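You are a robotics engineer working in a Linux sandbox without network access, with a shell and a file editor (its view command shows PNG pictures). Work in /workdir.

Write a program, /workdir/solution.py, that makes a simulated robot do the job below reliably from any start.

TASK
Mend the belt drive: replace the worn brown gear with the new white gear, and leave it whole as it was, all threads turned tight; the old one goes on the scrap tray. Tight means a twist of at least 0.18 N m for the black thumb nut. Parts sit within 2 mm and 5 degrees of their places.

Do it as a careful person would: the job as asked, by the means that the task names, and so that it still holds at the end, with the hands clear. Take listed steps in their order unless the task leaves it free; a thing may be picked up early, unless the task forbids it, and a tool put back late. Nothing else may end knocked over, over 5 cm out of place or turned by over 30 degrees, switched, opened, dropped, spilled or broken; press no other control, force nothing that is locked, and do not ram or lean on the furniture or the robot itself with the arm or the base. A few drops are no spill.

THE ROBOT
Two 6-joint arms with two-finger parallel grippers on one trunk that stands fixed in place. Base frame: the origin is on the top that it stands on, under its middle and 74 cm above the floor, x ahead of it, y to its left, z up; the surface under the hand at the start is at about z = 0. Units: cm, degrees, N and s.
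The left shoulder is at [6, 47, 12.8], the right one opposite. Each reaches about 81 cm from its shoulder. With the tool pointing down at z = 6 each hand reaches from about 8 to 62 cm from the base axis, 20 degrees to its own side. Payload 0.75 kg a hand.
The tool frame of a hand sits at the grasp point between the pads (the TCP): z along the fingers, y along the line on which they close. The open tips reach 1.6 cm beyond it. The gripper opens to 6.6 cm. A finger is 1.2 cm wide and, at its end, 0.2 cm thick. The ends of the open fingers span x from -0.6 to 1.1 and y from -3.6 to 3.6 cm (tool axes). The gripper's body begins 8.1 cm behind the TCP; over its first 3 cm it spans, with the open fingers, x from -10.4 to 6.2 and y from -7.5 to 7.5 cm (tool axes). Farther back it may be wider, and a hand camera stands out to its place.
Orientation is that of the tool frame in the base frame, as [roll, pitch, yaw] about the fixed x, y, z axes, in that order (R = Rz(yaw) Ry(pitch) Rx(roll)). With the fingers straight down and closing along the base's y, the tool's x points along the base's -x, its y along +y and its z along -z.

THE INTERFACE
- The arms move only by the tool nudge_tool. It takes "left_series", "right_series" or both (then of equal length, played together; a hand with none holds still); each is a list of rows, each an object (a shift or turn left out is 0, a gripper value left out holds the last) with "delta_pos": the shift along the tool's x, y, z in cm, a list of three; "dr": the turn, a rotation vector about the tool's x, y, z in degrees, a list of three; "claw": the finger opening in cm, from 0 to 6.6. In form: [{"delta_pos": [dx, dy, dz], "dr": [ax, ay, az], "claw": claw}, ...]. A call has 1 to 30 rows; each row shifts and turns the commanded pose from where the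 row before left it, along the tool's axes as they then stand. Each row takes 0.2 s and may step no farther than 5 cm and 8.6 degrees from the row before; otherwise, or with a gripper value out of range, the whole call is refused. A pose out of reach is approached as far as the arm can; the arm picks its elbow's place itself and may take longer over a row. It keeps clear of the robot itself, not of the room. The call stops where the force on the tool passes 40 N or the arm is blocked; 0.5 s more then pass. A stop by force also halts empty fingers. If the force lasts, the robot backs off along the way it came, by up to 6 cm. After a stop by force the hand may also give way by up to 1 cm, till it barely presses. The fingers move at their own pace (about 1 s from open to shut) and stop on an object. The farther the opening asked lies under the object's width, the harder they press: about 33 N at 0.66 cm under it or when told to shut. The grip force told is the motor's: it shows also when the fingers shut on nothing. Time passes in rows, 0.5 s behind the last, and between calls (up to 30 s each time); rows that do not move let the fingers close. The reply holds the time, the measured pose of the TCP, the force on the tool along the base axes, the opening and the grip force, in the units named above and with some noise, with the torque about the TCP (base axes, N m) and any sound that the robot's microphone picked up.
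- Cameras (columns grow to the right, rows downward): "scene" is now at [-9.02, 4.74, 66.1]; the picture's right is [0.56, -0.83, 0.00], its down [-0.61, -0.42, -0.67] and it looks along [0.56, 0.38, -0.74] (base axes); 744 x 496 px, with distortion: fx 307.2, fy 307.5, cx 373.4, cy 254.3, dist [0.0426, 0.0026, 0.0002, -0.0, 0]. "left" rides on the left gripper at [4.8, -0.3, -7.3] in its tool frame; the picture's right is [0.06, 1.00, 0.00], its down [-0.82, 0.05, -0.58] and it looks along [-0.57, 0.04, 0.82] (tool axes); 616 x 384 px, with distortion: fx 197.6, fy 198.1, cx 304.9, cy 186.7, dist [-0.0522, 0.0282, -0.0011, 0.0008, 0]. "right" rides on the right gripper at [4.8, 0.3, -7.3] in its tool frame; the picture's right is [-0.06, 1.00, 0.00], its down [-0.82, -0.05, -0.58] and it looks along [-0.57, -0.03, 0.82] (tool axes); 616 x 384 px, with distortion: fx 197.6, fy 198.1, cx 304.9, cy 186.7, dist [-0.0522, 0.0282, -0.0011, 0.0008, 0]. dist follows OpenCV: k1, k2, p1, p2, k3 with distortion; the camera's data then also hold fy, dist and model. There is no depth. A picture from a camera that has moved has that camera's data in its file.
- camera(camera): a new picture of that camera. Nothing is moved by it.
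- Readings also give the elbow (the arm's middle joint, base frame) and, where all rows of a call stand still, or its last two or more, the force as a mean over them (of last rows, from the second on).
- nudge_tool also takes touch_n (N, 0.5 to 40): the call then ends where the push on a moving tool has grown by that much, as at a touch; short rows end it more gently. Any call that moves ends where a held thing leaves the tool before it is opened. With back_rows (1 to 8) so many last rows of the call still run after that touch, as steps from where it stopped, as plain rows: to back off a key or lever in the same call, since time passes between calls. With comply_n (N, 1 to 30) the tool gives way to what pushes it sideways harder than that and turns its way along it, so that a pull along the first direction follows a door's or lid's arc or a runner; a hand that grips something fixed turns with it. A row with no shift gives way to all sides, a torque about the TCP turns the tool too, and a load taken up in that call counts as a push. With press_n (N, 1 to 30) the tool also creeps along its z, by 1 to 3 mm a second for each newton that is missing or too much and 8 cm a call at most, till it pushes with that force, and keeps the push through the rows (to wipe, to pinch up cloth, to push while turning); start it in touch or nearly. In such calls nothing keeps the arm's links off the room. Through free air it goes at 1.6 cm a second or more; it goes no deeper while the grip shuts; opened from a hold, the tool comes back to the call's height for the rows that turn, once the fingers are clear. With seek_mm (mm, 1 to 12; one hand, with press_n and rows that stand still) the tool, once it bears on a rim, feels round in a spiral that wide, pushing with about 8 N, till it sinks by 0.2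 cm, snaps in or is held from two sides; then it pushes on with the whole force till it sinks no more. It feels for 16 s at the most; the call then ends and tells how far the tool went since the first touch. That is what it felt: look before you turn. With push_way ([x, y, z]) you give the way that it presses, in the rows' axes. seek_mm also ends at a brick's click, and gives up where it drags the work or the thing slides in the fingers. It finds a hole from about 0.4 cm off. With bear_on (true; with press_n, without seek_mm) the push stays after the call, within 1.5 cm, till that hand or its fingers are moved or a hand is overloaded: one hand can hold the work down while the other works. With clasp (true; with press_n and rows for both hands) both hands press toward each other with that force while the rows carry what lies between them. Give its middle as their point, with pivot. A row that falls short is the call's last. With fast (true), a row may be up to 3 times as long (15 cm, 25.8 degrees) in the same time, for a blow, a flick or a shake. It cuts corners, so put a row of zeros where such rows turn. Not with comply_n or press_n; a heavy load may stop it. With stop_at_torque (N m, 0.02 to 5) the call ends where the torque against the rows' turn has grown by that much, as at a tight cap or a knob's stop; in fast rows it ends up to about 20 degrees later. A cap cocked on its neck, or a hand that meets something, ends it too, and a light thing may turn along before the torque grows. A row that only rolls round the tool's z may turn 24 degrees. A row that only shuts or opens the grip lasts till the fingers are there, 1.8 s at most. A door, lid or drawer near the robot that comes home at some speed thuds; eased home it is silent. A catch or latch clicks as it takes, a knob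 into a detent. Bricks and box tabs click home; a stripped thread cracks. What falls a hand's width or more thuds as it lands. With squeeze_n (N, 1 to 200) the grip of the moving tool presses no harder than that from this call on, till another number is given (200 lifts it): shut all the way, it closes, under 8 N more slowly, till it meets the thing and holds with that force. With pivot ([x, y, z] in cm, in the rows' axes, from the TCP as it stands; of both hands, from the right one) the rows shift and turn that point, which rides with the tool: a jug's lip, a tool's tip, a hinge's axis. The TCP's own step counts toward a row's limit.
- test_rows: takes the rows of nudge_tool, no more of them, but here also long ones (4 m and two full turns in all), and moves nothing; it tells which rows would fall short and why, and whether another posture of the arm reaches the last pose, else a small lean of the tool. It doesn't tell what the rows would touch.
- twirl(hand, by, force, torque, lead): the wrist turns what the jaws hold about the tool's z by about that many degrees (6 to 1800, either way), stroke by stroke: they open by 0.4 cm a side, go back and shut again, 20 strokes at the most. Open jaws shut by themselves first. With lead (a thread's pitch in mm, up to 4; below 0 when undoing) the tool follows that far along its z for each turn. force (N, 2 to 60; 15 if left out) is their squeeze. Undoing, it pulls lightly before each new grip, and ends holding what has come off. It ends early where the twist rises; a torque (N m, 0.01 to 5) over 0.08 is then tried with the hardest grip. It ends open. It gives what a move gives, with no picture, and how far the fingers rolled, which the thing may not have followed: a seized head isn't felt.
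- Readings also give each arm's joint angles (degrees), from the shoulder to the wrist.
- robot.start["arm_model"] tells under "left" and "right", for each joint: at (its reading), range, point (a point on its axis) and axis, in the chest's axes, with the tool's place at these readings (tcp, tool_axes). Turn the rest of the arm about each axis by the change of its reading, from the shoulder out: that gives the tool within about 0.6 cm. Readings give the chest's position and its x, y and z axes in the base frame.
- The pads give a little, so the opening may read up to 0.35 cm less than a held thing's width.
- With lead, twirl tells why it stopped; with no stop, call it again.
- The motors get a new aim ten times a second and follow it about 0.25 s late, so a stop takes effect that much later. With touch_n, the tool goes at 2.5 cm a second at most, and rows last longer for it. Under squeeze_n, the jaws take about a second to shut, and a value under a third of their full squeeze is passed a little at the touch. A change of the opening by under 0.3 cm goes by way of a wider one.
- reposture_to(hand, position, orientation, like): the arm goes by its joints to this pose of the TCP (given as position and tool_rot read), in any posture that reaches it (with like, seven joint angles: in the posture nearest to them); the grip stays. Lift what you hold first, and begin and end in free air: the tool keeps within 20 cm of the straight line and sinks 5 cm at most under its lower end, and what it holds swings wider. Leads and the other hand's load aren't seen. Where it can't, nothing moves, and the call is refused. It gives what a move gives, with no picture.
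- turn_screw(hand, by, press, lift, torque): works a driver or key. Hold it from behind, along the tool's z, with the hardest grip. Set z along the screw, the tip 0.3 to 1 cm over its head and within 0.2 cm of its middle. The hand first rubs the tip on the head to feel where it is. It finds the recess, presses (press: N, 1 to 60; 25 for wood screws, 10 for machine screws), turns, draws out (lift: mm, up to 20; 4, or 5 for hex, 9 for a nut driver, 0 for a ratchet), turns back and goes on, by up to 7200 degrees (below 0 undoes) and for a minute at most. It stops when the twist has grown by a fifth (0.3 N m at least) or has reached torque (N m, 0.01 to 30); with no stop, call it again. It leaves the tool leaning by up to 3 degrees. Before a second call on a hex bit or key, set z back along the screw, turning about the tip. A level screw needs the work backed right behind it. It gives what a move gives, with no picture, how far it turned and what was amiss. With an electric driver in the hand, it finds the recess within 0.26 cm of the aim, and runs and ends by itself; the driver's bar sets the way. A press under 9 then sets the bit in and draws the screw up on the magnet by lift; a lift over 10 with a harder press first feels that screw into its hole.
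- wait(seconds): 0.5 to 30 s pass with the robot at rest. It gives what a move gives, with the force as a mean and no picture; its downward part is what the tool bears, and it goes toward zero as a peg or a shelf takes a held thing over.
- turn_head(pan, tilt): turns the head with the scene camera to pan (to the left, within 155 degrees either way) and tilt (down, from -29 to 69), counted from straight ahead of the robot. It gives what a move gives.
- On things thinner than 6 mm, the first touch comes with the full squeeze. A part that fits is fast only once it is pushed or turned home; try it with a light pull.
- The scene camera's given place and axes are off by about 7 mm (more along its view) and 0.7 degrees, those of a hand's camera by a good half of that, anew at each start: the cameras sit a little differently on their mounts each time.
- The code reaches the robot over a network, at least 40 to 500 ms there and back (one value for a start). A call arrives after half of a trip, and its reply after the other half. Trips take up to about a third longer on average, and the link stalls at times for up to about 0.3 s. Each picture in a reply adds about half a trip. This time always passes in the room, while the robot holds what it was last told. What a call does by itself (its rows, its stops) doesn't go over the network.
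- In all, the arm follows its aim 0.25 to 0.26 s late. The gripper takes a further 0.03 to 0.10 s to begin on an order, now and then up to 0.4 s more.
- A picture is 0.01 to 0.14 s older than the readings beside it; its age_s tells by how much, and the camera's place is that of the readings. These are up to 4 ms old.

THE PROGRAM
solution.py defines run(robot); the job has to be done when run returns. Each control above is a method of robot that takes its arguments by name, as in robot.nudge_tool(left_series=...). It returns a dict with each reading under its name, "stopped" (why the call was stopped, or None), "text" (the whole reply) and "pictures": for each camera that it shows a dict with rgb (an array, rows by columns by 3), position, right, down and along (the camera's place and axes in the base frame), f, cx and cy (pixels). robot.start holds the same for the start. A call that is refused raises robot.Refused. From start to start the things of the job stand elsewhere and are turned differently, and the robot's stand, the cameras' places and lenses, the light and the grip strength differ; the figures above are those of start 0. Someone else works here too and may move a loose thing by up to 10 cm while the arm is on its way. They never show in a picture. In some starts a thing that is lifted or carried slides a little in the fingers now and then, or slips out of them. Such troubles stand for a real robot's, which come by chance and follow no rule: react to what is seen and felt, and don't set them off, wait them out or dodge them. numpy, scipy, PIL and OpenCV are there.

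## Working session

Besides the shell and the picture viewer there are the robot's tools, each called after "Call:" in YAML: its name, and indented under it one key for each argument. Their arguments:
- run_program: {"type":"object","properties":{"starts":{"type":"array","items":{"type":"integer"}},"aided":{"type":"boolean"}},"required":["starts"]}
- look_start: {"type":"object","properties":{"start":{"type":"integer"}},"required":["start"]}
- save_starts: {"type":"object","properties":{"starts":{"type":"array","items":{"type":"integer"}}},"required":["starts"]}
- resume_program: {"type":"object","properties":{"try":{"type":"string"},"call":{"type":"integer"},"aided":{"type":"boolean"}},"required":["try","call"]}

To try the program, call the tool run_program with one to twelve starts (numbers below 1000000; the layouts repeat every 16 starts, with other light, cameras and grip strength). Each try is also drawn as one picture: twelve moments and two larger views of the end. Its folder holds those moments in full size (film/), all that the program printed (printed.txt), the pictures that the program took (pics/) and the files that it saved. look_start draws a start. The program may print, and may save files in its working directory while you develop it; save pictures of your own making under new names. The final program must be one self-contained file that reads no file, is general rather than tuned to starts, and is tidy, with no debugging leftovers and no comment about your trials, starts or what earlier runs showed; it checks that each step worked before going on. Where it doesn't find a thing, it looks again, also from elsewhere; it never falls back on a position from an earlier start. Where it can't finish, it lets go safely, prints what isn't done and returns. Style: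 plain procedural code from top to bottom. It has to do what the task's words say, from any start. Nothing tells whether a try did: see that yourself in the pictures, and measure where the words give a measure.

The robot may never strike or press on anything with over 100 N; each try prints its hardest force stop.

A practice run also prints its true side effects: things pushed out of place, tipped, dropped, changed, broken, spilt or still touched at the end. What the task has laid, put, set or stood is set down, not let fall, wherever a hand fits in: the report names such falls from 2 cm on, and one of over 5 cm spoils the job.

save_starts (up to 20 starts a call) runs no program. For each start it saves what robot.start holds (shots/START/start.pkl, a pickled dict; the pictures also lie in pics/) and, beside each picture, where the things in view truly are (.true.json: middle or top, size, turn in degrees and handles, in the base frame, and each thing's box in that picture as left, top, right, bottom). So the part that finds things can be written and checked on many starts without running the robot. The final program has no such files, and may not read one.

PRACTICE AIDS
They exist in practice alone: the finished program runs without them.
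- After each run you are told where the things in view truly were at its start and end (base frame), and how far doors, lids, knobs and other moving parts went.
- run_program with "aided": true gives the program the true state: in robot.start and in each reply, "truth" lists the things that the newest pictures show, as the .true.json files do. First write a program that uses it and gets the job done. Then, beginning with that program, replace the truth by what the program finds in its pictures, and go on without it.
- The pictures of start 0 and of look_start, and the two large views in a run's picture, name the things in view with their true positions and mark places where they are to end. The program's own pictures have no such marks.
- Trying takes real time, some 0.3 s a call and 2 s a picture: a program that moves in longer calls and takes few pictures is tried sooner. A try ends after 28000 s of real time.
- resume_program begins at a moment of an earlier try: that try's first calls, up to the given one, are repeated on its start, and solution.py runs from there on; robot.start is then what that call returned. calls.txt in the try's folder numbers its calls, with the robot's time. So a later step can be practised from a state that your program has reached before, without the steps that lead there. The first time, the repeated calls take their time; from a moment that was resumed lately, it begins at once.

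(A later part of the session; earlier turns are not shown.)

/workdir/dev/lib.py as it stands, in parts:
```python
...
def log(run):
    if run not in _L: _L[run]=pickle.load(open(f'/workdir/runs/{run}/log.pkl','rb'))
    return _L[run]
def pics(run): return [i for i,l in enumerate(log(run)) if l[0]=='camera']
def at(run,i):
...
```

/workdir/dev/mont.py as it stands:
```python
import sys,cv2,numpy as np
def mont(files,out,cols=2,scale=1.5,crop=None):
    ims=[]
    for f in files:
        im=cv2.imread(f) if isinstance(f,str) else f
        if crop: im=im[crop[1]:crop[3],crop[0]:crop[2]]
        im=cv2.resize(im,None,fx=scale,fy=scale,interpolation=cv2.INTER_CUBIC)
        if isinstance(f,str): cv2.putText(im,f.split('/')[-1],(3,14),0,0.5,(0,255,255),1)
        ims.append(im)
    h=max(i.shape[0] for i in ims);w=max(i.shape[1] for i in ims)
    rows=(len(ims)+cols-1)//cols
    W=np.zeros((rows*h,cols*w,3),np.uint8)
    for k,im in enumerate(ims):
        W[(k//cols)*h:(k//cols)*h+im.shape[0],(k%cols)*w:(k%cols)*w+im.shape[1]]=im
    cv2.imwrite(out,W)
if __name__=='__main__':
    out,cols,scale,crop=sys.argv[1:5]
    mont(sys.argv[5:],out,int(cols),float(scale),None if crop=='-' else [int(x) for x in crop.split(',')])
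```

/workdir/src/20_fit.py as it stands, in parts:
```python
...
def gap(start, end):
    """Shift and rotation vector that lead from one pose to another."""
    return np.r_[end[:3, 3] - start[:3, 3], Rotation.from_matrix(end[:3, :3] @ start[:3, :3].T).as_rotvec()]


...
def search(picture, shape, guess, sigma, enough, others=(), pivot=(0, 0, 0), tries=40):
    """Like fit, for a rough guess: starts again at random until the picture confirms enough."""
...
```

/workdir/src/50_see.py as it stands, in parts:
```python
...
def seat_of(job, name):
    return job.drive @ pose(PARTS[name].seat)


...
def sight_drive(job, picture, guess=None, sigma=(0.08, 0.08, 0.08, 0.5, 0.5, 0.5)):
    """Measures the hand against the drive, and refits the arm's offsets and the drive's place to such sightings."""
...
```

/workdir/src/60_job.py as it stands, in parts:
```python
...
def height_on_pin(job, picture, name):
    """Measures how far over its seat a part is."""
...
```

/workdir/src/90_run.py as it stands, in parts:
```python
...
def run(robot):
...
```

Call:
run_program:
  starts: [100,101,102,103,104,105,106,107,108,109,110,111]
  aided: false

```text
start 100: the program ran to its end; ended at 817 s after 648 calls; force stops 0; side effects: none; picture: runs/016_start100/film.png
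truly, at the start (base frame, cm): white gear middle [34.3, 38.9, 1.5], turned 117.0 degrees; blue gear middle [39.5, 18.5, 7.5], turned -90.0 degrees; gear cover middle [39.5, 22.0, 10.1], turned -90.0 degrees; black thumb nut middle [39.5, 30.8, 10.0], turned -90.0 degrees; black thumb nut middle [39.5, 13.2, 10.0], turned -90.0 degrees; worn brown gear middle [39.5, 22.8, 6.9], turned -90.0 degrees; scrap tray top [41.5, -5.0, 0.4], turned -93.0 degrees; drive leaflet middle [57.5, 27.8, 13.3], turned -91.0 degrees; green sensor middle [36.5, -24.5, 2.8], turned -90.0 degrees; blue pusher middle [15.0, -29.0, 2.5], turned -98.0 degrees; sensor stand middle [36.5, -24.5, 0.9], turned -90.0 degrees
truly, at the end (base frame, cm): white gear middle [39.5, 22.7, 6.9], turned 127.0 degrees; blue gear middle [39.5, 18.5, 7.5], turned -94.0 degrees; gear cover middle [39.5, 21.9, 10.1], turned -90.0 degrees; black thumb nut middle [39.5, 30.8, 10.0], turned 113.0 degrees; black thumb nut middle [39.5, 13.2, 10.0], turned -156.0 degrees; worn brown gear middle [41.3, -5.2, 1.9], turned -107.0 degrees; scrap tray top [41.5, -5.0, 0.4], turned -93.0 degrees; scrap tray middle [41.5, -5.0, 1.1], turned -93.0 degrees; orange bridge middle [21.0, -13.0, 1.1], turned -86.0 degrees; green sensor middle [36.5, -24.5, 2.8], turned -90.0 degrees; sensor stand middle [36.5, -24.5, 0.9], turned -90.0 degrees; drive leaflet middle [57.5, 27.8, 13.3], turned -91.0 degrees; blue pusher middle [15.0, -29.0, 2.5], turned -98.0 degrees
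cover: the fingers missed it
The belt drive is mended.

start 101: the program ran to its end; ended at 990 s after 622 calls; force stops 0; side effects: none; picture: runs/016_start101/film.png
truly, at the start (base frame, cm): white gear middle [38.9, 21.6, 1.5], turned 97.0 degrees; blue gear middle [29.5, 23.5, 7.5], turned -90.0 degrees; gear cover middle [29.5, 27.0, 10.1], turned -90.0 degrees; black thumb nut middle [29.5, 35.8, 10.0], turned -90.0 degrees; black thumb nut middle [29.5, 18.2, 10.0], turned -90.0 degrees; worn brown gear middle [29.5, 27.8, 6.9], turned -90.0 degrees; scrap tray top [31.5, 0.0, 0.4], turned -93.0 degrees; feeder leaflet middle [57.4, -54.0, 13.3], turned -90.0 degrees; green sensor middle [26.5, -19.5, 2.8], turned -90.0 degrees; sensor stand middle [26.5, -19.5, 0.9], turned -90.0 degrees; drive leaflet middle [55.6, 18.2, 13.3], turned -95.0 degrees
truly, at the end (base frame, cm): white gear middle [29.5, 27.8, 6.9], turned -104.0 degrees; blue gear middle [29.5, 23.5, 7.5], turned -85.0 degrees; gear cover middle [29.5, 27.0, 10.1], turned -90.0 degrees; black thumb nut middle [29.5, 35.8, 10.0], turned -173.0 degrees; black thumb nut middle [29.5, 18.2, 10.0], turned 171.0 degrees; worn brown gear middle [31.2, 0.1, 1.9], turned -152.0 degrees; scrap tray top [31.5, 0.0, 0.4], turned -93.0 degrees; scrap tray middle [31.5, 0.0, 1.1], turned -93.0 degrees; green sensor middle [26.5, -19.5, 2.8], turned -90.0 degrees; sensor stand middle [26.5, -19.5, 0.9], turned -90.0 degrees; orange bridge middle [11.0, -8.0, 1.1], turned -86.0 degrees; drive leaflet middle [55.6, 18.2, 13.3], turned -95.0 degrees; feeder leaflet middle [57.4, -54.0, 13.3], turned -90.0 degrees; blue pusher middle [5.0, -24.0, 2.5], turned -98.0 degrees
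The belt drive is mended.

start 102: the program ran to its end; ended at 927 s after 616 calls; force stops 0; side effects: none; picture: runs/016_start102/film.png
truly, at the start (base frame, cm): white gear middle [35.2, 33.2, 1.5], turned -158.0 degrees; blue gear middle [24.5, 18.5, 7.5], turned -90.0 degrees; gear cover middle [24.5, 22.0, 10.1], turned -90.0 degrees; black thumb nut middle [24.5, 30.8, 10.0], turned -90.0 degrees; black thumb nut middle [24.5, 13.2, 10.0], turned -90.0 degrees; worn brown gear middle [24.5, 22.8, 6.9], turned -90.0 degrees; scrap tray top [26.5, -5.0, 0.4], turned -93.0 degrees; drive leaflet middle [51.3, 16.3, 13.3], turned -89.0 degrees; feeder leaflet middle [52.4, -59.0, 13.3], turned -90.0 degrees; green sensor middle [21.5, -24.5, 2.8], turned -90.0 degrees; sensor stand middle [21.5, -24.5, 0.9], turned -90.0 degrees
truly, at the end (base frame, cm): white gear middle [24.5, 22.8, 6.9], turned -13.0 degrees; blue gear middle [24.5, 18.5, 7.5], turned -80.0 degrees; gear cover middle [24.5, 22.0, 10.1], turned -90.0 degrees; black thumb nut middle [24.5, 30.8, 10.0], turned -153.0 degrees; black thumb nut middle [24.5, 13.2, 10.0], turned 25.0 degrees; worn brown gear middle [26.6, -5.1, 1.9], turned -107.0 degrees; scrap tray top [26.5, -5.0, 0.4], turned -93.0 degrees; scrap tray middle [26.5, -5.0, 1.1], turned -93.0 degrees; green sensor middle [21.5, -24.5, 2.8], turned -90.0 degrees; orange bridge middle [6.0, -13.0, 1.1], turned -86.0 degrees; sensor stand middle [21.5, -24.5, 0.9], turned -90.0 degrees; drive leaflet middle [51.3, 16.3, 13.3], turned -89.0 degrees; feeder leaflet middle [52.4, -59.0, 13.3], turned -90.0 degrees; blue pusher middle [0.0, -29.0, 2.5], turned -98.0 degrees
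second nut: it isn't where it was
The belt drive is mended.

start 103: the program ran to its end; ended at 912 s after 587 calls; force stops 0; side effects: none; picture: runs/016_start103/film.png
truly, at the start (base frame, cm): white gear middle [18.6, 32.9, 1.5], turned -29.0 degrees; blue gear middle [29.5, 23.5, 7.5], turned -90.0 degrees; gear cover middle [29.5, 27.0, 10.1], turned -90.0 degrees; black thumb nut middle [29.5, 35.8, 10.0], turned -90.0 degrees; black thumb nut middle [29.5, 18.2, 10.0], turned -90.0 degrees; worn brown gear middle [29.5, 27.8, 6.9], turned -90.0 degrees; scrap tray top [31.5, 0.0, 0.4], turned -93.0 degrees; drive leaflet middle [52.2, 24.4, 13.3], turned -89.0 degrees; feeder leaflet middle [57.4, -54.0, 13.3], turned -90.0 degrees; green sensor middle [26.5, -19.5, 2.8], turned -90.0 degrees; sensor stand middle [26.5, -19.5, 0.9], turned -90.0 degrees
truly, at the end (base frame, cm): white gear middle [29.5, 27.7, 6.9], turned 16.0 degrees; blue gear middle [29.5, 23.5, 7.5], turned -91.0 degrees; gear cover middle [29.4, 26.9, 10.1], turned -90.0 degrees; black thumb nut middle [29.5, 35.8, 10.0], turned -166.0 degrees; black thumb nut middle [29.5, 18.2, 10.0], turned -147.0 degrees; worn brown gear middle [31.7, -0.1, 1.9], turned -151.0 degrees; scrap tray top [31.5, 0.0, 0.4], turned -93.0 degrees; scrap tray middle [31.5, 0.0, 1.1], turned -93.0 degrees; green sensor middle [26.5, -19.5, 2.8], turned -90.0 degrees; sensor stand middle [26.5, -19.5, 0.9], turned -90.0 degrees; orange bridge middle [11.0, -8.0, 1.1], turned -86.0 degrees; drive leaflet middle [52.2, 24.4, 13.3], turned -89.0 degrees; feeder leaflet middle [57.4, -54.0, 13.3], turned -90.0 degrees; blue pusher middle [5.0, -24.0, 2.5], turned -98.0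 degrees
The belt drive is mended.

start 104: the program ran to its end; ended at 970 s after 611 calls; force stops 0; side effects: none; picture: runs/016_start104/film.png
truly, at the start (base frame, cm): white gear middle [11.7, 32.9, 1.5], turned -100.0 degrees; blue gear middle [29.5, 13.5, 7.5], turned -90.0 degrees; gear cover middle [29.5, 17.0, 10.1], turned -90.0 degrees; black thumb nut middle [29.5, 25.8, 10.0], turned -90.0 degrees; black thumb nut middle [29.5, 8.2, 10.0], turned -90.0 degrees; worn brown gear middle [29.5, 17.8, 6.9], turned -90.0 degrees; scrap tray top [31.5, -10.0, 0.4], turned -93.0 degrees; green sensor middle [26.5, -29.5, 2.8], turned -90.0 degrees; drive leaflet middle [51.0, 20.5, 13.3], turned -88.0 degrees; sensor stand middle [26.5, -29.5, 0.9], turned -90.0 degrees; feeder leaflet middle [57.4, -64.0, 13.3], turned -90.0 degrees; blue pusher middle [5.0, -34.0, 2.5], turned -98.0 degrees
truly, at the end (base frame, cm): white gear middle [29.5, 17.7, 6.9], turned -29.0 degrees; blue gear middle [29.5, 13.5, 7.5], turned -92.0 degrees; gear cover middle [29.5, 17.0, 10.1], turned -90.0 degrees; black thumb nut middle [29.5, 25.8, 10.0], turned -157.0 degrees; black thumb nut middle [29.5, 8.2, 10.0], turned -145.0 degrees; worn brown gear middle [31.8, -10.4, 1.9], turned -104.0 degrees; scrap tray top [31.5, -10.0, 0.4], turned -93.0 degrees; scrap tray middle [31.5, -10.0, 1.1], turned -93.0 degrees; green sensor middle [26.5, -29.5, 2.8], turned -90.0 degrees; orange bridge middle [11.0, -18.0, 1.1], turned -86.0 degrees; sensor stand middle [26.5, -29.5, 0.9], turned -90.0 degrees; drive leaflet middle [51.0, 20.5, 13.3], turned -88.0 degrees; feeder leaflet middle [57.4, -64.0, 13.3], turned -90.0 degrees; blue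 pusher middle [5.0, -34.0, 2.5], turned -98.0 degrees
The belt drive is mended.

start 105: the program ran to its end; ended at 831 s after 616 calls; force stops 0; side effects: none; picture: runs/016_start105/film.png
truly, at the start (base frame, cm): white gear middle [12.0, 17.0, 1.5], turned -155.0 degrees; blue gear middle [29.5, 23.5, 7.5], turned -90.0 degrees; gear cover middle [29.5, 27.0, 10.1], turned -90.0 degrees; black thumb nut middle [29.5, 35.8, 10.0], turned -90.0 degrees; black thumb nut middle [29.5, 18.2, 10.0], turned -90.0 degrees; worn brown gear middle [29.5, 27.8, 6.9], turned -90.0 degrees; scrap tray top [31.5, 0.0, 0.4], turned -93.0 degrees; drive leaflet middle [51.7, 34.3, 13.3], turned -102.0 degrees; feeder leaflet middle [57.4, -54.0, 13.3], turned -90.0 degrees; green sensor middle [26.5, -19.5, 2.8], turned -90.0 degrees; sensor stand middle [26.5, -19.5, 0.9], turned -90.0 degrees
truly, at the end (base frame, cm): white gear middle [29.5, 27.7, 6.9], turned -74.0 degrees; blue gear middle [29.5, 23.5, 7.5], turned -88.0 degrees; gear cover middle [29.5, 26.9, 10.1], turned -90.0 degrees; black thumb nut middle [29.5, 35.8, 10.0], turned -173.0 degrees; black thumb nut middle [29.5, 18.2, 10.0], turned -151.0 degrees; worn brown gear middle [31.3, 0.0, 1.9], turned -150.0 degrees; scrap tray top [31.5, 0.0, 0.4], turned -93.0 degrees; scrap tray middle [31.5, 0.0, 1.1], turned -93.0 degrees; green sensor middle [26.5, -19.5, 2.8], turned -90.0 degrees; sensor stand middle [26.5, -19.5, 0.9], turned -90.0 degrees; orange bridge middle [11.0, -8.0, 1.1], turned -86.0 degrees; feeder leaflet middle [57.4, -54.0, 13.3], turned -90.0 degrees; drive leaflet middle [51.7, 34.3, 13.3], turned -102.0 degrees; blue pusher middle [5.0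, -24.0, 2.5], turned -98.0 degrees
The belt drive is mended.

start 106: the program ran to its end; ended at 859 s after 682 calls; force stops 0; side effects: none; picture: runs/016_start106/film.png
truly, at the start (base frame, cm): white gear middle [28.4, 45.5, 1.5], turned -119.0 degrees; blue gear middle [39.5, 13.5, 7.5], turned -90.0 degrees; gear cover middle [39.5, 17.0, 10.1], turned -90.0 degrees; black thumb nut middle [39.5, 25.8, 10.0], turned -90.0 degrees; black thumb nut middle [39.5, 8.2, 10.0], turned -90.0 degrees; worn brown gear middle [39.5, 17.8, 6.9], turned -90.0 degrees; scrap tray top [41.5, -10.0, 0.4], turned -93.0 degrees; drive leaflet middle [61.0, 21.7, 13.3], turned -107.0 degrees; green sensor middle [36.5, -29.5, 2.8], turned -90.0 degrees; blue pusher middle [15.0, -34.0, 2.5], turned -98.0 degrees; sensor stand middle [36.5, -29.5, 0.9], turned -90.0 degrees; orange bridge middle [21.0, -18.0, 1.1], turned -86.0 degrees
truly, at the end (base frame, cm): white gear middle [39.5, 17.7, 6.9], turned -115.0 degrees; blue gear middle [39.5, 13.5, 7.5], turned -90.0 degrees; gear cover middle [39.6, 16.9, 10.1], turned -90.0 degrees; black thumb nut middle [39.5, 25.8, 10.0], turned -170.0 degrees; black thumb nut middle [39.5, 8.2, 10.0], turned -148.0 degrees; worn brown gear middle [41.5, -10.0, 1.9], turned -106.0 degrees; scrap tray top [41.5, -10.0, 0.4], turned -93.0 degrees; scrap tray middle [41.5, -10.0, 1.1], turned -93.0 degrees; orange bridge middle [21.0, -18.0, 1.1], turned -86.0 degrees; green sensor middle [36.5, -29.5, 2.8], turned -90.0 degrees; sensor stand middle [36.5, -29.5, 0.9], turned -90.0 degrees; drive leaflet middle [61.0, 21.7, 13.3], turned -107.0 degrees; blue pusher middle [15.0, -34.0, 2.5], turned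 -98.0 degrees
white gear: it isn't where it was
The belt drive is mended.

start 107: the program ran to its end; ended at 885 s after 704 calls; force stops 0; side effects: none; picture: runs/016_start107/film.png
truly, at the start (base frame, cm): white gear middle [49.7, 20.2, 1.5], turned -49.0 degrees; blue gear middle [39.5, 13.5, 7.5], turned -90.0 degrees; gear cover middle [39.5, 17.0, 10.1], turned -90.0 degrees; black thumb nut middle [39.5, 25.8, 10.0], turned -90.0 degrees; black thumb nut middle [39.5, 8.2, 10.0], turned -90.0 degrees; worn brown gear middle [39.5, 17.8, 6.9], turned -90.0 degrees; scrap tray top [41.5, -10.0, 0.4], turned -93.0 degrees; scrap tray middle [41.5, -10.0, 1.1], turned -93.0 degrees; orange bridge middle [21.0, -18.0, 1.1], turned -86.0 degrees; green sensor middle [36.5, -29.5, 2.8], turned -90.0 degrees; sensor stand middle [36.5, -29.5, 0.9], turned -90.0 degrees; blue pusher middle [15.0, -34.0, 2.5], turned -98.0 degrees; drive leaflet middle [65.5, 15.8, 13.3], turned -89.0 degrees
truly, at the end (base frame, cm): white gear middle [39.5, 17.8, 6.9], turned 106.0 degrees; blue gear middle [39.5, 13.5, 7.5], turned -88.0 degrees; gear cover middle [39.5, 17.0, 10.1], turned -90.0 degrees; black thumb nut middle [39.5, 25.8, 10.0], turned 112.0 degrees; black thumb nut middle [39.5, 8.2, 10.0], turned -148.0 degrees; worn brown gear middle [41.2, -10.1, 1.9], turned -108.0 degrees; scrap tray top [41.5, -10.0, 0.4], turned -93.0 degrees; scrap tray middle [41.5, -10.0, 1.1], turned -93.0 degrees; orange bridge middle [21.0, -18.0, 1.1], turned -86.0 degrees; green sensor middle [36.5, -29.5, 2.8], turned -90.0 degrees; blue pusher middle [15.0, -34.0, 2.5], turned -98.0 degrees; sensor stand middle [36.5, -29.5, 0.9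], turned -90.0 degrees; drive leaflet middle [65.5, 15.8, 13.3], turned -89.0 degrees
The belt drive is mended.

start 108: the program ran to its end; ended at 908 s after 634 calls; force stops 0; side effects: none; picture: runs/016_start108/film.png
truly, at the start (base frame, cm): white gear middle [32.2, 35.8, 1.5], turned -99.0 degrees; blue gear middle [29.5, 13.5, 7.5], turned -90.0 degrees; gear cover middle [29.5, 17.0, 10.1], turned -90.0 degrees; black thumb nut middle [29.5, 25.8, 10.0], turned -90.0 degrees; black thumb nut middle [29.5, 8.2, 10.0], turned -90.0 degrees; worn brown gear middle [29.5, 17.8, 6.9], turned -90.0 degrees; scrap tray top [31.5, -10.0, 0.4], turned -93.0 degrees; green sensor middle [26.5, -29.5, 2.8], turned -90.0 degrees; sensor stand middle [26.5, -29.5, 0.9], turned -90.0 degrees; feeder leaflet middle [57.4, -64.0, 13.3], turned -90.0 degrees; blue pusher middle [5.0, -34.0, 2.5], turned -98.0 degrees; drive leaflet middle [55.6, 6.6, 13.3], turned -97.0 degrees
truly, at the end (base frame, cm): white gear middle [29.5, 17.8, 6.9], turned -75.0 degrees; blue gear middle [29.5, 13.5, 7.5], turned -85.0 degrees; gear cover middle [29.5, 17.0, 10.1], turned -90.0 degrees; black thumb nut middle [29.5, 25.8, 10.0], turned -150.0 degrees; black thumb nut middle [29.5, 8.2, 10.0], turned -144.0 degrees; worn brown gear middle [31.3, -10.3, 1.9], turned -104.0 degrees; scrap tray top [31.5, -10.0, 0.4], turned -93.0 degrees; scrap tray middle [31.5, -10.0, 1.1], turned -93.0 degrees; green sensor middle [26.5, -29.5, 2.8], turned -90.0 degrees; orange bridge middle [11.0, -18.0, 1.1], turned -86.0 degrees; drive leaflet middle [55.6, 6.6, 13.3], turned -97.0 degrees; sensor stand middle [26.5, -29.5, 0.9], turned -90.0 degrees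; feeder leaflet middle [57.4, -64.0, 13.3], turned -90.0 degrees; blue pusher middle [5.0, -34.0, 2.5], turned -98.0 degrees
The belt drive is mended.

start 109: the program ran to its end; ended at 856 s after 608 calls; force stops 0; side effects: none; picture: runs/016_start109/film.png
truly, at the start (base frame, cm): white gear middle [43.6, 27.8, 1.5], turned 17.0 degrees; blue gear middle [34.5, 23.5, 7.5], turned -90.0 degrees; gear cover middle [34.5, 27.0, 10.1], turned -90.0 degrees; black thumb nut middle [34.5, 35.8, 10.0], turned -90.0 degrees; black thumb nut middle [34.5, 18.2, 10.0], turned -90.0 degrees; worn brown gear middle [34.5, 27.8, 6.9], turned -90.0 degrees; scrap tray top [36.5, 0.0, 0.4], turned -93.0 degrees; green sensor middle [31.5, -19.5, 2.8], turned -90.0 degrees; feeder leaflet middle [62.4, -54.0, 13.3], turned -90.0 degrees; sensor stand middle [31.5, -19.5, 0.9], turned -90.0 degrees; blue pusher middle [10.0, -24.0, 2.5], turned -98.0 degrees
truly, at the end (base frame, cm): white gear middle [34.5, 27.7, 6.9], turned 80.0 degrees; blue gear middle [34.5, 23.5, 7.5], turned -89.0 degrees; gear cover middle [34.6, 27.0, 10.1], turned -90.0 degrees; black thumb nut middle [34.5, 35.8, 10.0], turned -176.0 degrees; black thumb nut middle [34.5, 18.2, 10.0], turned -155.0 degrees; worn brown gear middle [36.5, 0.0, 1.9], turned -112.0 degrees; scrap tray top [36.5, 0.0, 0.4], turned -93.0 degrees; scrap tray middle [36.5, 0.0, 1.1], turned -93.0 degrees; green sensor middle [31.5, -19.5, 2.8], turned -90.0 degrees; orange bridge middle [16.0, -8.0, 1.1], turned -86.0 degrees; sensor stand middle [31.5, -19.5, 0.9], turned -90.0 degrees; drive leaflet middle [61.5, 24.2, 13.3], turned -86.0 degrees; feeder leaflet middle [62.4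, -54.0, 13.3], turned -90.0 degrees; blue pusher middle [10.0, -24.0, 2.5], turned -98.0 degrees
white gear: it isn't where it was
The belt drive is mended.

start 110: the program ran to its end; ended at 802 s after 614 calls; force stops 0; side effects: none; picture: runs/016_start110/film.png
truly, at the start (base frame, cm): white gear middle [12.9, 35.2, 1.5], turned -71.0 degrees; blue gear middle [34.5, 23.5, 7.5], turned -90.0 degrees; gear cover middle [34.5, 27.0, 10.1], turned -90.0 degrees; black thumb nut middle [34.5, 35.8, 10.0], turned -90.0 degrees; black thumb nut middle [34.5, 18.2, 10.0], turned -90.0 degrees; worn brown gear middle [34.5, 27.8, 6.9], turned -90.0 degrees; scrap tray top [36.5, 0.0, 0.4], turned -93.0 degrees; drive leaflet middle [55.4, 39.3, 13.3], turned -103.0 degrees; green sensor middle [31.5, -19.5, 2.8], turned -90.0 degrees; feeder leaflet middle [62.4, -54.0, 13.3], turned -90.0 degrees; sensor stand middle [31.5, -19.5, 0.9], turned -90.0 degrees; blue pusher middle [10.0, -24.0, 2.5], turned -98.0 degrees
truly, at the end (base frame, cm): white gear middle [34.5, 27.7, 6.9], turned -11.0 degrees; blue gear middle [34.5, 23.5, 7.5], turned -90.0 degrees; gear cover middle [34.6, 26.9, 10.1], turned -90.0 degrees; black thumb nut middle [34.5, 35.8, 10.0], turned -180.0 degrees; black thumb nut middle [34.5, 18.2, 10.0], turned -150.0 degrees; worn brown gear middle [36.5, 0.0, 1.9], turned -113.0 degrees; scrap tray top [36.5, 0.0, 0.4], turned -93.0 degrees; scrap tray middle [36.5, 0.0, 1.1], turned -93.0 degrees; green sensor middle [31.5, -19.5, 2.8], turned -90.0 degrees; orange bridge middle [16.0, -8.0, 1.1], turned -86.0 degrees; sensor stand middle [31.5, -19.5, 0.9], turned -90.0 degrees; feeder leaflet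 middle [62.4, -54.0, 13.3], turned -90.0 degrees; blue pusher middle [10.0, -24.0, 2.5], turned -98.0 degrees; drive leaflet middle [55.4, 39.3, 13.3], turned -103.0 degrees
The belt drive is mended.

start 111: the program ran to its end; ended at 810 s after 635 calls; force stops 0; side effects: none; picture: runs/016_start111/film.png
truly, at the start (base frame, cm): white gear middle [34.8, 48.8, 1.5], turned 65.0 degrees; blue gear middle [34.5, 18.5, 7.5], turned -90.0 degrees; gear cover middle [34.5, 22.0, 10.1], turned -90.0 degrees; black thumb nut middle [34.5, 30.8, 10.0], turned -90.0 degrees; black thumb nut middle [34.5, 13.2, 10.0], turned -90.0 degrees; worn brown gear middle [34.5, 22.8, 6.9], turned -90.0 degrees; scrap tray top [36.5, -5.0, 0.4], turned -93.0 degrees; drive leaflet middle [58.5, 25.2, 13.3], turned -83.0 degrees; green sensor middle [31.5, -24.5, 2.8], turned -90.0 degrees; sensor stand middle [31.5, -24.5, 0.9], turned -90.0 degrees; feeder leaflet middle [62.4, -59.0, 13.3], turned -90.0 degrees
truly, at the end (base frame, cm): white gear middle [34.5, 22.7, 6.9], turned 63.0 degrees; blue gear middle [34.5, 18.5, 7.5], turned -92.0 degrees; gear cover middle [34.5, 22.0, 10.1], turned -90.0 degrees; black thumb nut middle [34.5, 30.8, 10.0], turned 152.0 degrees; black thumb nut middle [34.5, 13.2, 10.0], turned -151.0 degrees; worn brown gear middle [36.3, -5.0, 1.9], turned -110.0 degrees; scrap tray top [36.5, -5.0, 0.4], turned -93.0 degrees; scrap tray middle [36.5, -5.0, 1.1], turned -93.0 degrees; green sensor middle [31.5, -24.5, 2.8], turned -90.0 degrees; orange bridge middle [16.0, -13.0, 1.1], turned -86.0 degrees; sensor stand middle [31.5, -24.5, 0.9], turned -90.0 degrees; drive leaflet middle [58.5, 25.2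, 13.3], turned -83.0 degrees; blue pusher middle [10.0, -29.0, 2.5], turned -98.0 degrees; feeder leaflet middle [62.4, -59.0, 13.3], turned -90.0 degrees
The belt drive is mended.
```

```bash
cd /workdir; cp solution.py tmp/final_016.py; ls runs/016_start100 runs/016_start100/film; ls runs/016_start100/pics | head -6; ls runs/016_start100/pics | wc -l; tail -32 runs/016_start100/calls.txt | cut -c1-220
```

```text
runs/016_start100:
calls.txt
film
film.png
pics
printed.txt
solution.py

runs/016_start100/film:
00_0s.png
01_29s.png
02_70s.png
03_103s.png
04_146s.png
05_196s.png
06_291s.png
07_400s.png
08_494s.png
09_581s.png
10_722s.png
11_817s.png
000_left.json
000_left.png
000_right.json
000_right.png
000_scene.json
000_scene.png
198
617 784.2 s nudge_tool
618 785.0 s nudge_tool
619 785.7 s nudge_tool
620 789.1 s nudge_tool
621 789.2 s camera
622 790.2 s nudge_tool
623 791.0 s nudge_tool
624 791.8 s nudge_tool
625 792.6 s nudge_tool
626 793.4 s nudge_tool
627 794.7 s nudge_tool
628 795.5 s nudge_tool
629 796.3 s nudge_tool
630 797.1 s nudge_tool
631 797.8 s nudge_tool
632 798.6 s nudge_tool
633 799.4 s nudge_tool
634 800.1 s nudge_tool
635 800.9 s nudge_tool
636 801.7 s nudge_tool
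637 802.5 s nudge_tool
638 803.6 s nudge_tool
639 805.0 s nudge_tool
640 805.1 s camera
641 806.7 s nudge_tool
642 807.6 s nudge_tool
643 813.2 s nudge_tool
644 813.3 s camera
645 814.2 s camera
646 815.4 s nudge_tool
647 816.4 s nudge_tool
648 817.2 s nudge_tool
```

View /workdir/runs/016_start100/film.png

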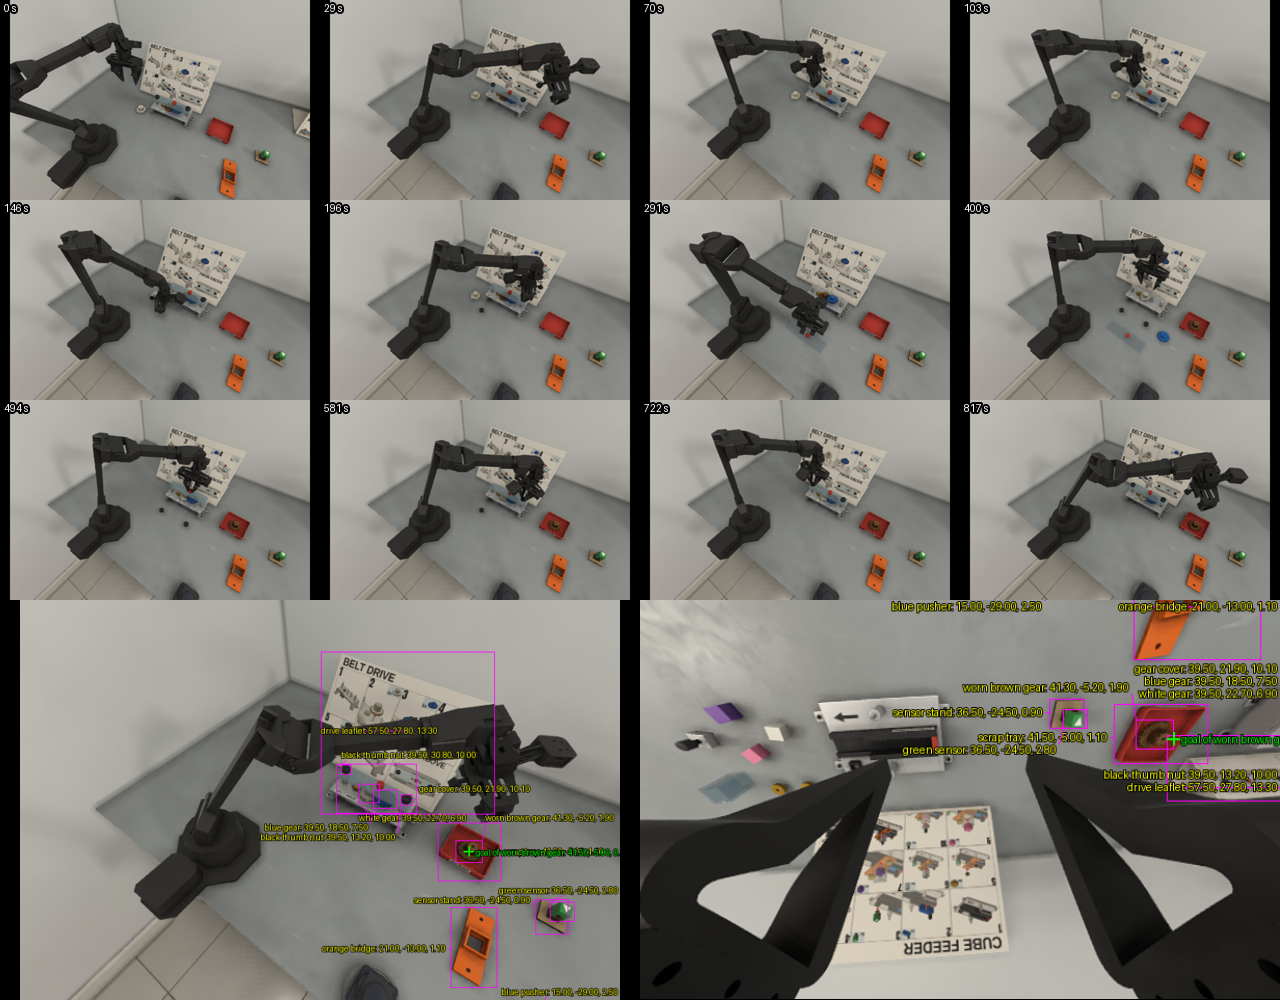

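```bash
cd /workdir && cat > dev/sheet.py <<'E'
import sys,glob,cv2
sys.path.insert(0,'/workdir/dev')
from mont import mont
def sheet(run,t0,t1):
    cams=[l.split() for l in open(f'/workdir/runs/{run}/calls.txt') if l.strip().endswith('camera')]
    files=sorted([f for f in glob.glob(f'/workdir/runs/{run}/pics/*.png') if not f.split('/')[-1].startswith('000')],key=lambda f:int(f.split('/')[-1].split('_')[0]))[-len(cams):]
    ims=[]
    for c,f in zip(cams,files):
        if t0<=float(c[1])<=t1:
            im=cv2.resize(cv2.imread(f),(308,192),interpolation=cv2.INTER_AREA)
            cv2.putText(im,f'{run[9:]} #{c[0]} {c[1]}s',(3,14),0,0.5,(0,0,255),1);ims.append(im)
    return ims
if __name__=='__main__':
    a=sys.argv[1:];ims=[]
    for k in range(0,len(a),3): ims+=sheet(a[k],float(a[k+1]),float(a[k+2]))
    mont(ims,'/tmp/a.png',5,1);print(len(ims))
E
python3 dev/sheet.py 016_start100 255 300 016_start100 420 505
```

```text
18
```

View /tmp/a.png

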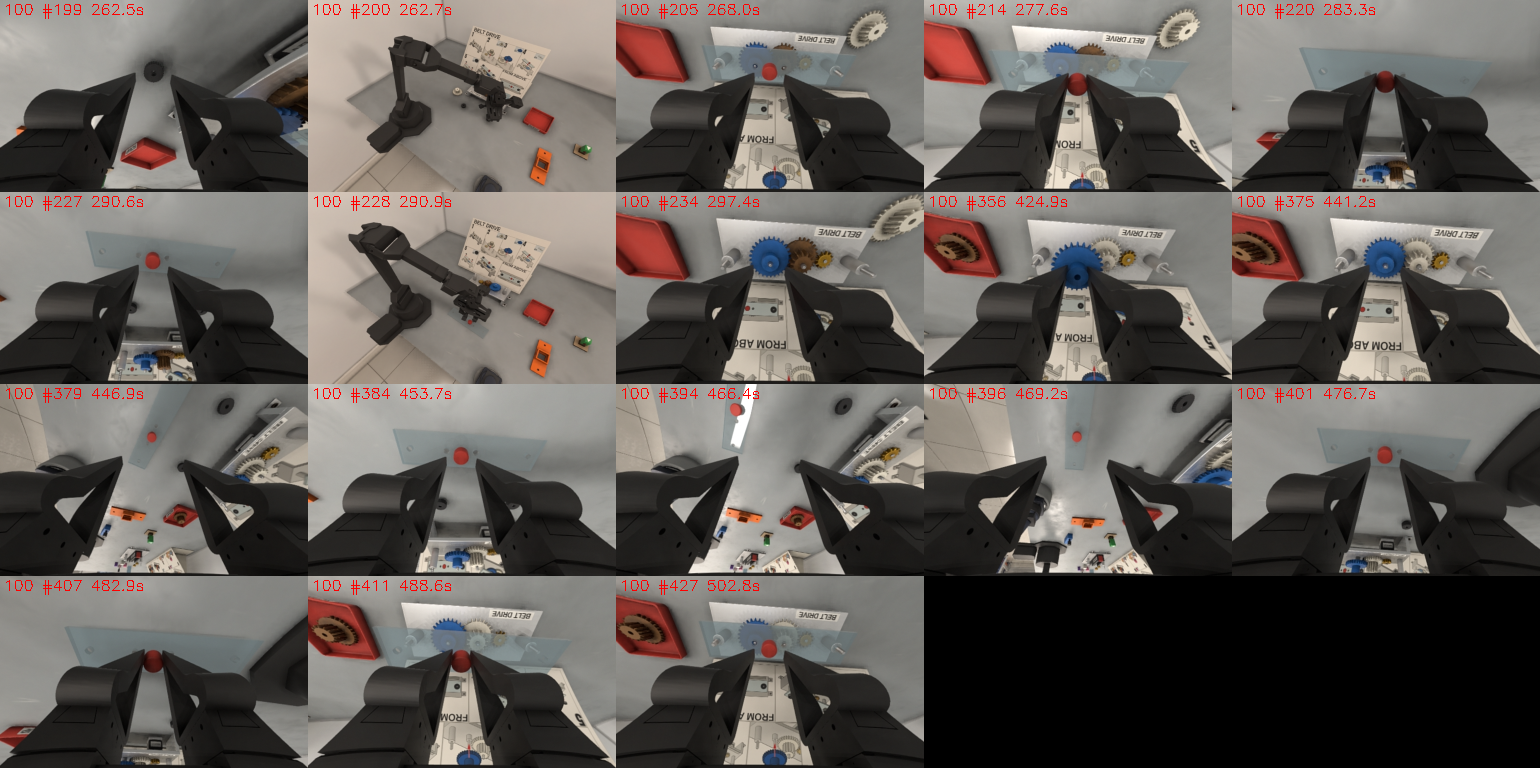

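```bash
cd /workdir && python3 dev/sheet.py 016_start102 540 600 016_start106 365 415 016_start109 375 420
```

```text
23
```

View /tmp/a.png

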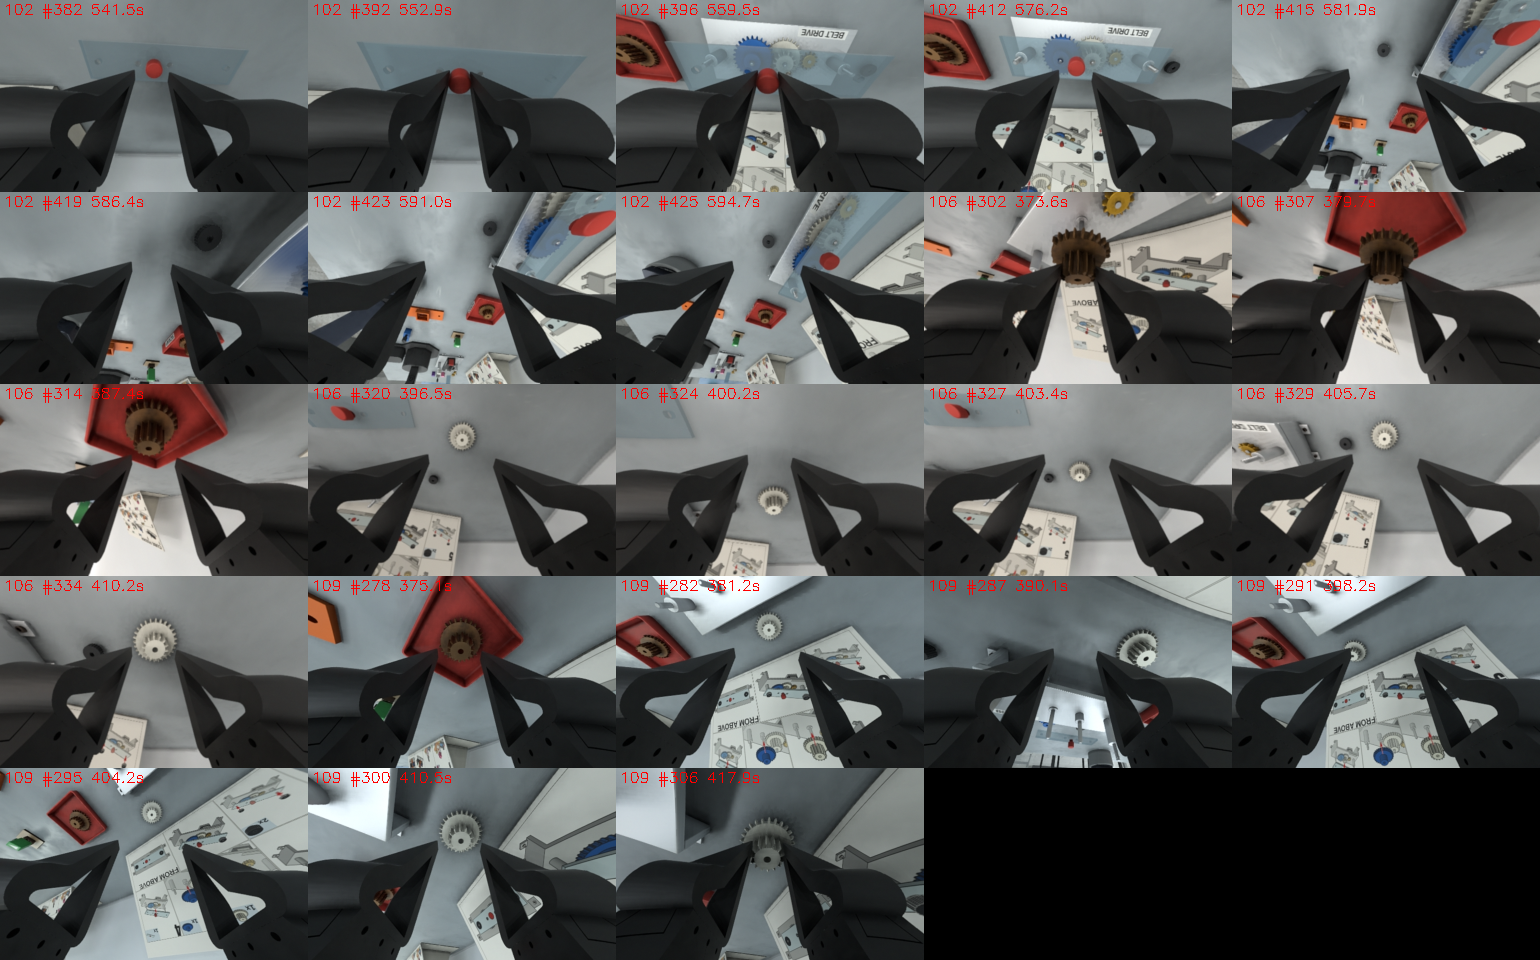

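```bash
cd /workdir && python3 - <<'E'
import sys; sys.path.insert(0,'dev')
from lib import *
import os,re
out=[]
for d in sorted(glob.glob('runs/015_*')+glob.glob('runs/012_*')):
    r=os.path.basename(d); L=open(d+'/say.txt').read().split('\n')
    i=[int(l.split()[0]) for l in L if '===== mount second nut' in l][0]
    job,p=at(r,i); sight_drive(job,p); height_on_pin(job,p,'cover')
    g=gap(seat_of(job,'cover'),job.places['cover'])
    c0=[t for t in log(r)[0][2]['truth'] if t['name']=='gear cover'][0]['centre']
    c1=[t for j in pics(r) for t in log(r)[j][2]['truth'] if t['name']=='gear cover'][-1]['centre']
    out.append(f"{r[9:]}: seen {10*norm(g[:2]):.1f} mm {np.degrees(norm(g[3:])):.1f} deg, true {np.array(c1)-c0}")
print('\n'.join(out))
E
```

```text
17: seen 0.6 mm 0.3 deg, true [0.1 0.  0. ]
18: seen 1.2 mm 0.3 deg, true [ 0.  -0.1  0. ]
19: seen 1.5 mm 0.2 deg, true [ 0.1 -0.1  0. ]
20: seen 1.1 mm 0.4 deg, true [0.1 0.  0. ]
21: seen 1.2 mm 0.5 deg, true [ 0.  -0.1  0. ]
22: seen 0.3 mm 0.2 deg, true [0. 0. 0.]
23: seen 0.6 mm 0.2 deg, true [ 0.  -0.1  0. ]
24: seen 0.8 mm 0.2 deg, true [0.1 0.  0. ]
25: seen 0.9 mm 0.1 deg, true [ 0.1 -0.1  0. ]
26: seen 0.4 mm 0.2 deg, true [0. 0. 0.]
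28: seen 0.8 mm 0.4 deg, true [0.1 0.  0. ]
30: seen 1.4 mm 0.2 deg, true [ 0.1 -0.1  0. ]
48: seen 0.8 mm 0.1 deg, true [0.1 0.  0. ]
49: seen 0.6 mm 0.3 deg, true [0. 0. 0.]
51: seen 1.0 mm 0.1 deg, true [0.1 0.  0. ]
53: seen 1.0 mm 0.3 deg, true [ 0.  -0.1  0. ]
54: seen 0.4 mm 0.3 deg, true [ 0.  -0.1  0. ]
56: seen 0.6 mm 0.1 deg, true [0.1 0.  0. ]
57: seen 0.6 mm 0.3 deg, true [ 0.  -0.1  0. ]
59: seen 1.7 mm 0.2 deg, true [ 0.1 -0.1  0. ]
60: seen 0.9 mm 0.2 deg, true [ 0.1 -0.1  0. ]
61: seen 0.6 mm 0.3 deg, true [ 0.1 -0.1  0. ]
62: seen 0.9 mm 0.1 deg, true [ 0.  -0.1  0. ]
63: seen 1.5 mm 0.3 deg, true [ 0.1 -0.1  0. ]
```

```bash
cd /workdir && cat > tmp/cov.py <<'E'
import sys; sys.path.insert(0,'dev')
from lib import *
import os,re
A=[]
for d in sorted(sum((glob.glob(f'runs/{a}*') for a in sys.argv[1:]),[])):
    r=os.path.basename(d); L=open(d+'/say.txt').read().split('\n')
    i=[int(l.split()[0]) for l in L if re.search('===== (mount|put_on) second nut',l)][0]
    i0=[int(l.split()[0]) for l in L if 'match cover' in l][0]
    row=[]
    for k in (i0,i):
        job,p=at(r,k); job.untouched=[n for n in job.untouched if n!='cover']; sight_drive(job,p); height_on_pin(job,p,'cover')
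        row+=list(gap(seat_of(job,'cover'),job.places['cover'])[:3])
    low=[l for l in L if ' lower ' in l and i-22<int(l.split()[0])<i]
    f=lambda l:[float(x) for x in re.findall(r'\[([^]]*)\]',l)[0].split()][:2]
    c0=[t for t in log(r)[0][2]['truth'] if t['name']=='gear cover'][0]['centre']
    c1=[t for t in log(r)[i][2]['truth'] if t['name']=='gear cover'][-1]['centre']
    c2=[t for j in pics(r) for t in log(r)[j][2]['truth'] if t['name']=='gear cover'][-1]['centre']
    row+=f(low[-1])+list((np.array(c1)-c0)[:2])+list((np.array(c2)-c0)[:2]);A.append(row)
    print(r[9:],np.array(row))
print('seen untouched xyz | seen after xyz | hand miss xy | true after | true end');print(np.mean(A,0));print(np.std(A,0))
E
python3 tmp/cov.py 012 015; grep -A60 '===== mount cover' runs/015_start59/say.txt | grep -v settle | tail -32 | cut -c1-150
```

```text
17 [ 0.    0.    0.01  0.06 -0.01 -0.01  0.03 -0.01  0.1   0.    0.1   0.  ]
18 [-0.    0.02 -0.02  0.06 -0.1  -0.01  0.03 -0.06  0.   -0.1   0.   -0.1 ]
19 [-0.01 -0.01  0.01  0.11 -0.09  0.06  0.09 -0.02  0.1  -0.1   0.1  -0.1 ]
20 [ 0.01  0.03 -0.05  0.1  -0.04 -0.08  0.05  0.05  0.1   0.    0.1   0.  ]
21 [ 0.    0.01 -0.   -0.06 -0.1  -0.02 -0.07 -0.07  0.   -0.1   0.   -0.1 ]
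22 [-0.02  0.    0.    0.01 -0.03 -0.03  0.04 -0.02  0.    0.    0.    0.  ]
23 [-0.   -0.   -0.03 -0.01 -0.06 -0.01  0.   -0.02  0.   -0.1   0.   -0.1 ]
24 [-0.01  0.   -0.03  0.07 -0.03 -0.    0.07 -0.01  0.1   0.    0.1   0.  ]
25 [-0.01  0.02 -0.01  0.06 -0.07  0.02  0.07 -0.01  0.1  -0.1   0.1  -0.1 ]
26 [-0.02  0.01  0.01 -0.04  0.01 -0.09 -0.04 -0.01  0.    0.    0.    0.  ]
28 [-0.    0.   -0.02  0.08 -0.03 -0.04  0.06  0.03  0.1   0.    0.1   0.  ]
30 [ 0.02 -0.   -0.01  0.13 -0.06 -0.03  0.08 -0.02  0.1  -0.1   0.1  -0.1 ]
48 [ 0.01 -0.01 -0.02  0.06 -0.05 -0.    0.07 -0.06  0.1   0.    0.1   0.  ]
49 [ 0.    0.   -0.02  0.06 -0.01 -0.04 -0.01  0.02  0.    0.    0.    0.  ]
51 [-0.02 -0.01  0.02  0.09  0.04  0.01  0.06  0.02  0.1   0.    0.1   0.  ]
53 [ 0.02  0.02 -0.02 -0.03 -0.1  -0.03 -0.   -0.07  0.   -0.1   0.   -0.1 ]
54 [ 0.01 -0.01 -0.   -0.02 -0.03 -0.07  0.02 -0.    0.   -0.1   0.   -0.1 ]
56 [ 0.    0.01 -0.    0.06  0.02  0.02  0.07  0.02  0.1   0.    0.1   0.  ]
57 [ 0.01  0.01 -0.01  0.01 -0.06 -0.02  0.04 -0.03  0.   -0.1   0.   -0.1 ]
59 [ 0.    0.01 -0.02  0.12 -0.12 -0.01  0.12 -0.12  0.1  -0.1   0.1  -0.1 ]
60 [-0.01  0.   -0.02  0.06 -0.06 -0.04  0.05 -0.04  0.1  -0.1   0.1  -0.1 ]
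61 [-0.    0.   -0.01  0.06 -0.03 -0.01  0.06 -0.05  0.1  -0.1   0.1  -0.1 ]
62 [-0.    0.02 -0.01  0.02 -0.09 -0.02 -0.02 -0.09  0.   -0.1   0.   -0.1 ]
63 [ 0.01  0.02  0.01  0.11 -0.09  0.    0.06 -0.04  0.1  -0.1   0.1  -0.1 ]
seen untouched xyz | seen after xyz | hand miss xy | true after | true end
[ 0.    0.01 -0.01  0.05 -0.05 -0.02  0.04 -0.03  0.06 -0.06  0.06 -0.06]
[0.01 0.01 0.01 0.05 0.04 0.03 0.04 0.04 0.05 0.05 0.05 0.05]
389 ===== mount cover 471.2
393 match cover 0.5 0.91 [24.93 23.92 -0.08] [-0.07 -0.08 -0.08] [-0.1 -0.1 14.8]
393 match cover 0.5 0.91 [24.93 23.92 -0.08] [-0.07 -0.08 -0.08] [-0.1 -0.2 -0.2]
393 match cover 0.5 0.91 [24.93 23.92 -0.08] [-0.07 -0.08 -0.08] [ -0.1  -0.2 -15.2]
393 match cover 0.27 0.91 [24.89 23.93  0.01] [-0.11 -0.07  0.01] [-0.   0.1 -7.1]
393 match cover 0.26 0.91 [24.9  23.93 -0.02] [-0.1  -0.07 -0.02] [ 0.1  0.  -2.3]
393 match cover 0.5 0.92 [24.93 23.91 -0.1 ] [ 0.   -0.   -0.01] [-0.  -0.  -0.2]
393 SPOT cover 0.5
394 roomiest cover 1.12 roll 50.17 lean 0.0
398 match cover 0.56 1.0 [24.93 23.9  -0.04] [ 0.   -0.02  0.03] [ 0.2 -0.2  0.1]
409 grip 493.4 [-14.55   7.3    2.8 ] [ 0.1 -0.2] q6 49.6 F [-2.0, 3.4, 0.7] [-0.23, -0.24, -0.05] w 1.89 32.6
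410 lifted 495.0 [-14.72   7.38   4.5 ] [-0.1  0.2] q6 49.7 F [0.2, -0.5, -10.1] [-0.16, -0.22, -0.03] w 1.89 32.7
411 match cover 0.47 0.89 [24.74 24.04  1.63] [-0.18  0.01 -0.01] [ 0.3 -0.2 -0.3]
411 match cover 0.47 0.89 [24.74 24.03  1.63] [-0.18  0.   -0.02] [ 0.4 -0.2 -0.3]
411 match cover 0.47 0.89 [24.74 24.04  1.64] [-0.18  0.01  0.49] [ 0.3 -0.4 -0.3]
411 match cover 0.29 0.92 [24.86 24.04  1.03] [-0.07  0.01  0.39] [ 0.3  0.4 -0.1]
411 match cover 0.26 0.62 [25.14 24.11  0.08] [ 0.21  0.08 -0.07] [ 1.1 -5.7  0.1]
411 HOLD cover 0.47 [-0.18  0.01 -0.01] [ 0.3 -0.2 -0.3]
415 sight 0.63 [-0.    0.01  0.01] [-0.   0.  -0.1]
415   offsets [-0.04 -0.21 -0.12  1.82 -0.99  0.75 -0.14 39.6  16.53 -0.34]
415 match cover 0.51 0.98 [39.65 15.2  11.59] [ 0.   -0.01 -0.01] [ 0.1  0.1 -0. ]
415 match cover 0.51 0.98 [39.65 15.21 11.6 ] [-0.    0.01 -0.  ] [-0.   0.4 -0. ]
415 match cover 0.51 0.98 [39.65 15.21 11.6 ] [-0.    0.01  0.5 ] [-0.   0.4 -0. ]
415 match cover 0.38 0.73 [39.87 15.21 10.95] [ 0.22 -0.    0.35] [ 0.2 -9.2 -0.1]
415 match cover 0.33 0.7 [40.01 15.18 10.3 ] [ 0.36 -0.03  0.2 ] [-0.6 -6.8 -0.2]
415 HOLD cover 0.51 [ 0.   -0.01 -0.01] [ 0.1  0.1 -0. ]
420   lower [-0.01 -0.01  1.45] [14.2, -12.4, 0.6] [0.17, 0.19, -0.04]
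421   lower [0.01 0.11 1.39] [4.1, -3.4, 4.6] [0.07, 0.26, -0.03]
422   lower [-0.05  0.04  0.98] [-5.8, 5.8, -0.8] [0.09, -0.01, -0.03]
423   lower [-0.07  0.08  0.5 ] [7.9, -6.4, 2.4] [0.13, 0.23, -0.01]
424   lower [0.05 0.05 0.31] [-1.1, -0.1, 1.2] [0.0, 0.17, 0.03]
425   lower [-0.1   0.05 -0.01] [4.8, -3.8, 9.8] [0.5, 0.11, 0.04]
```

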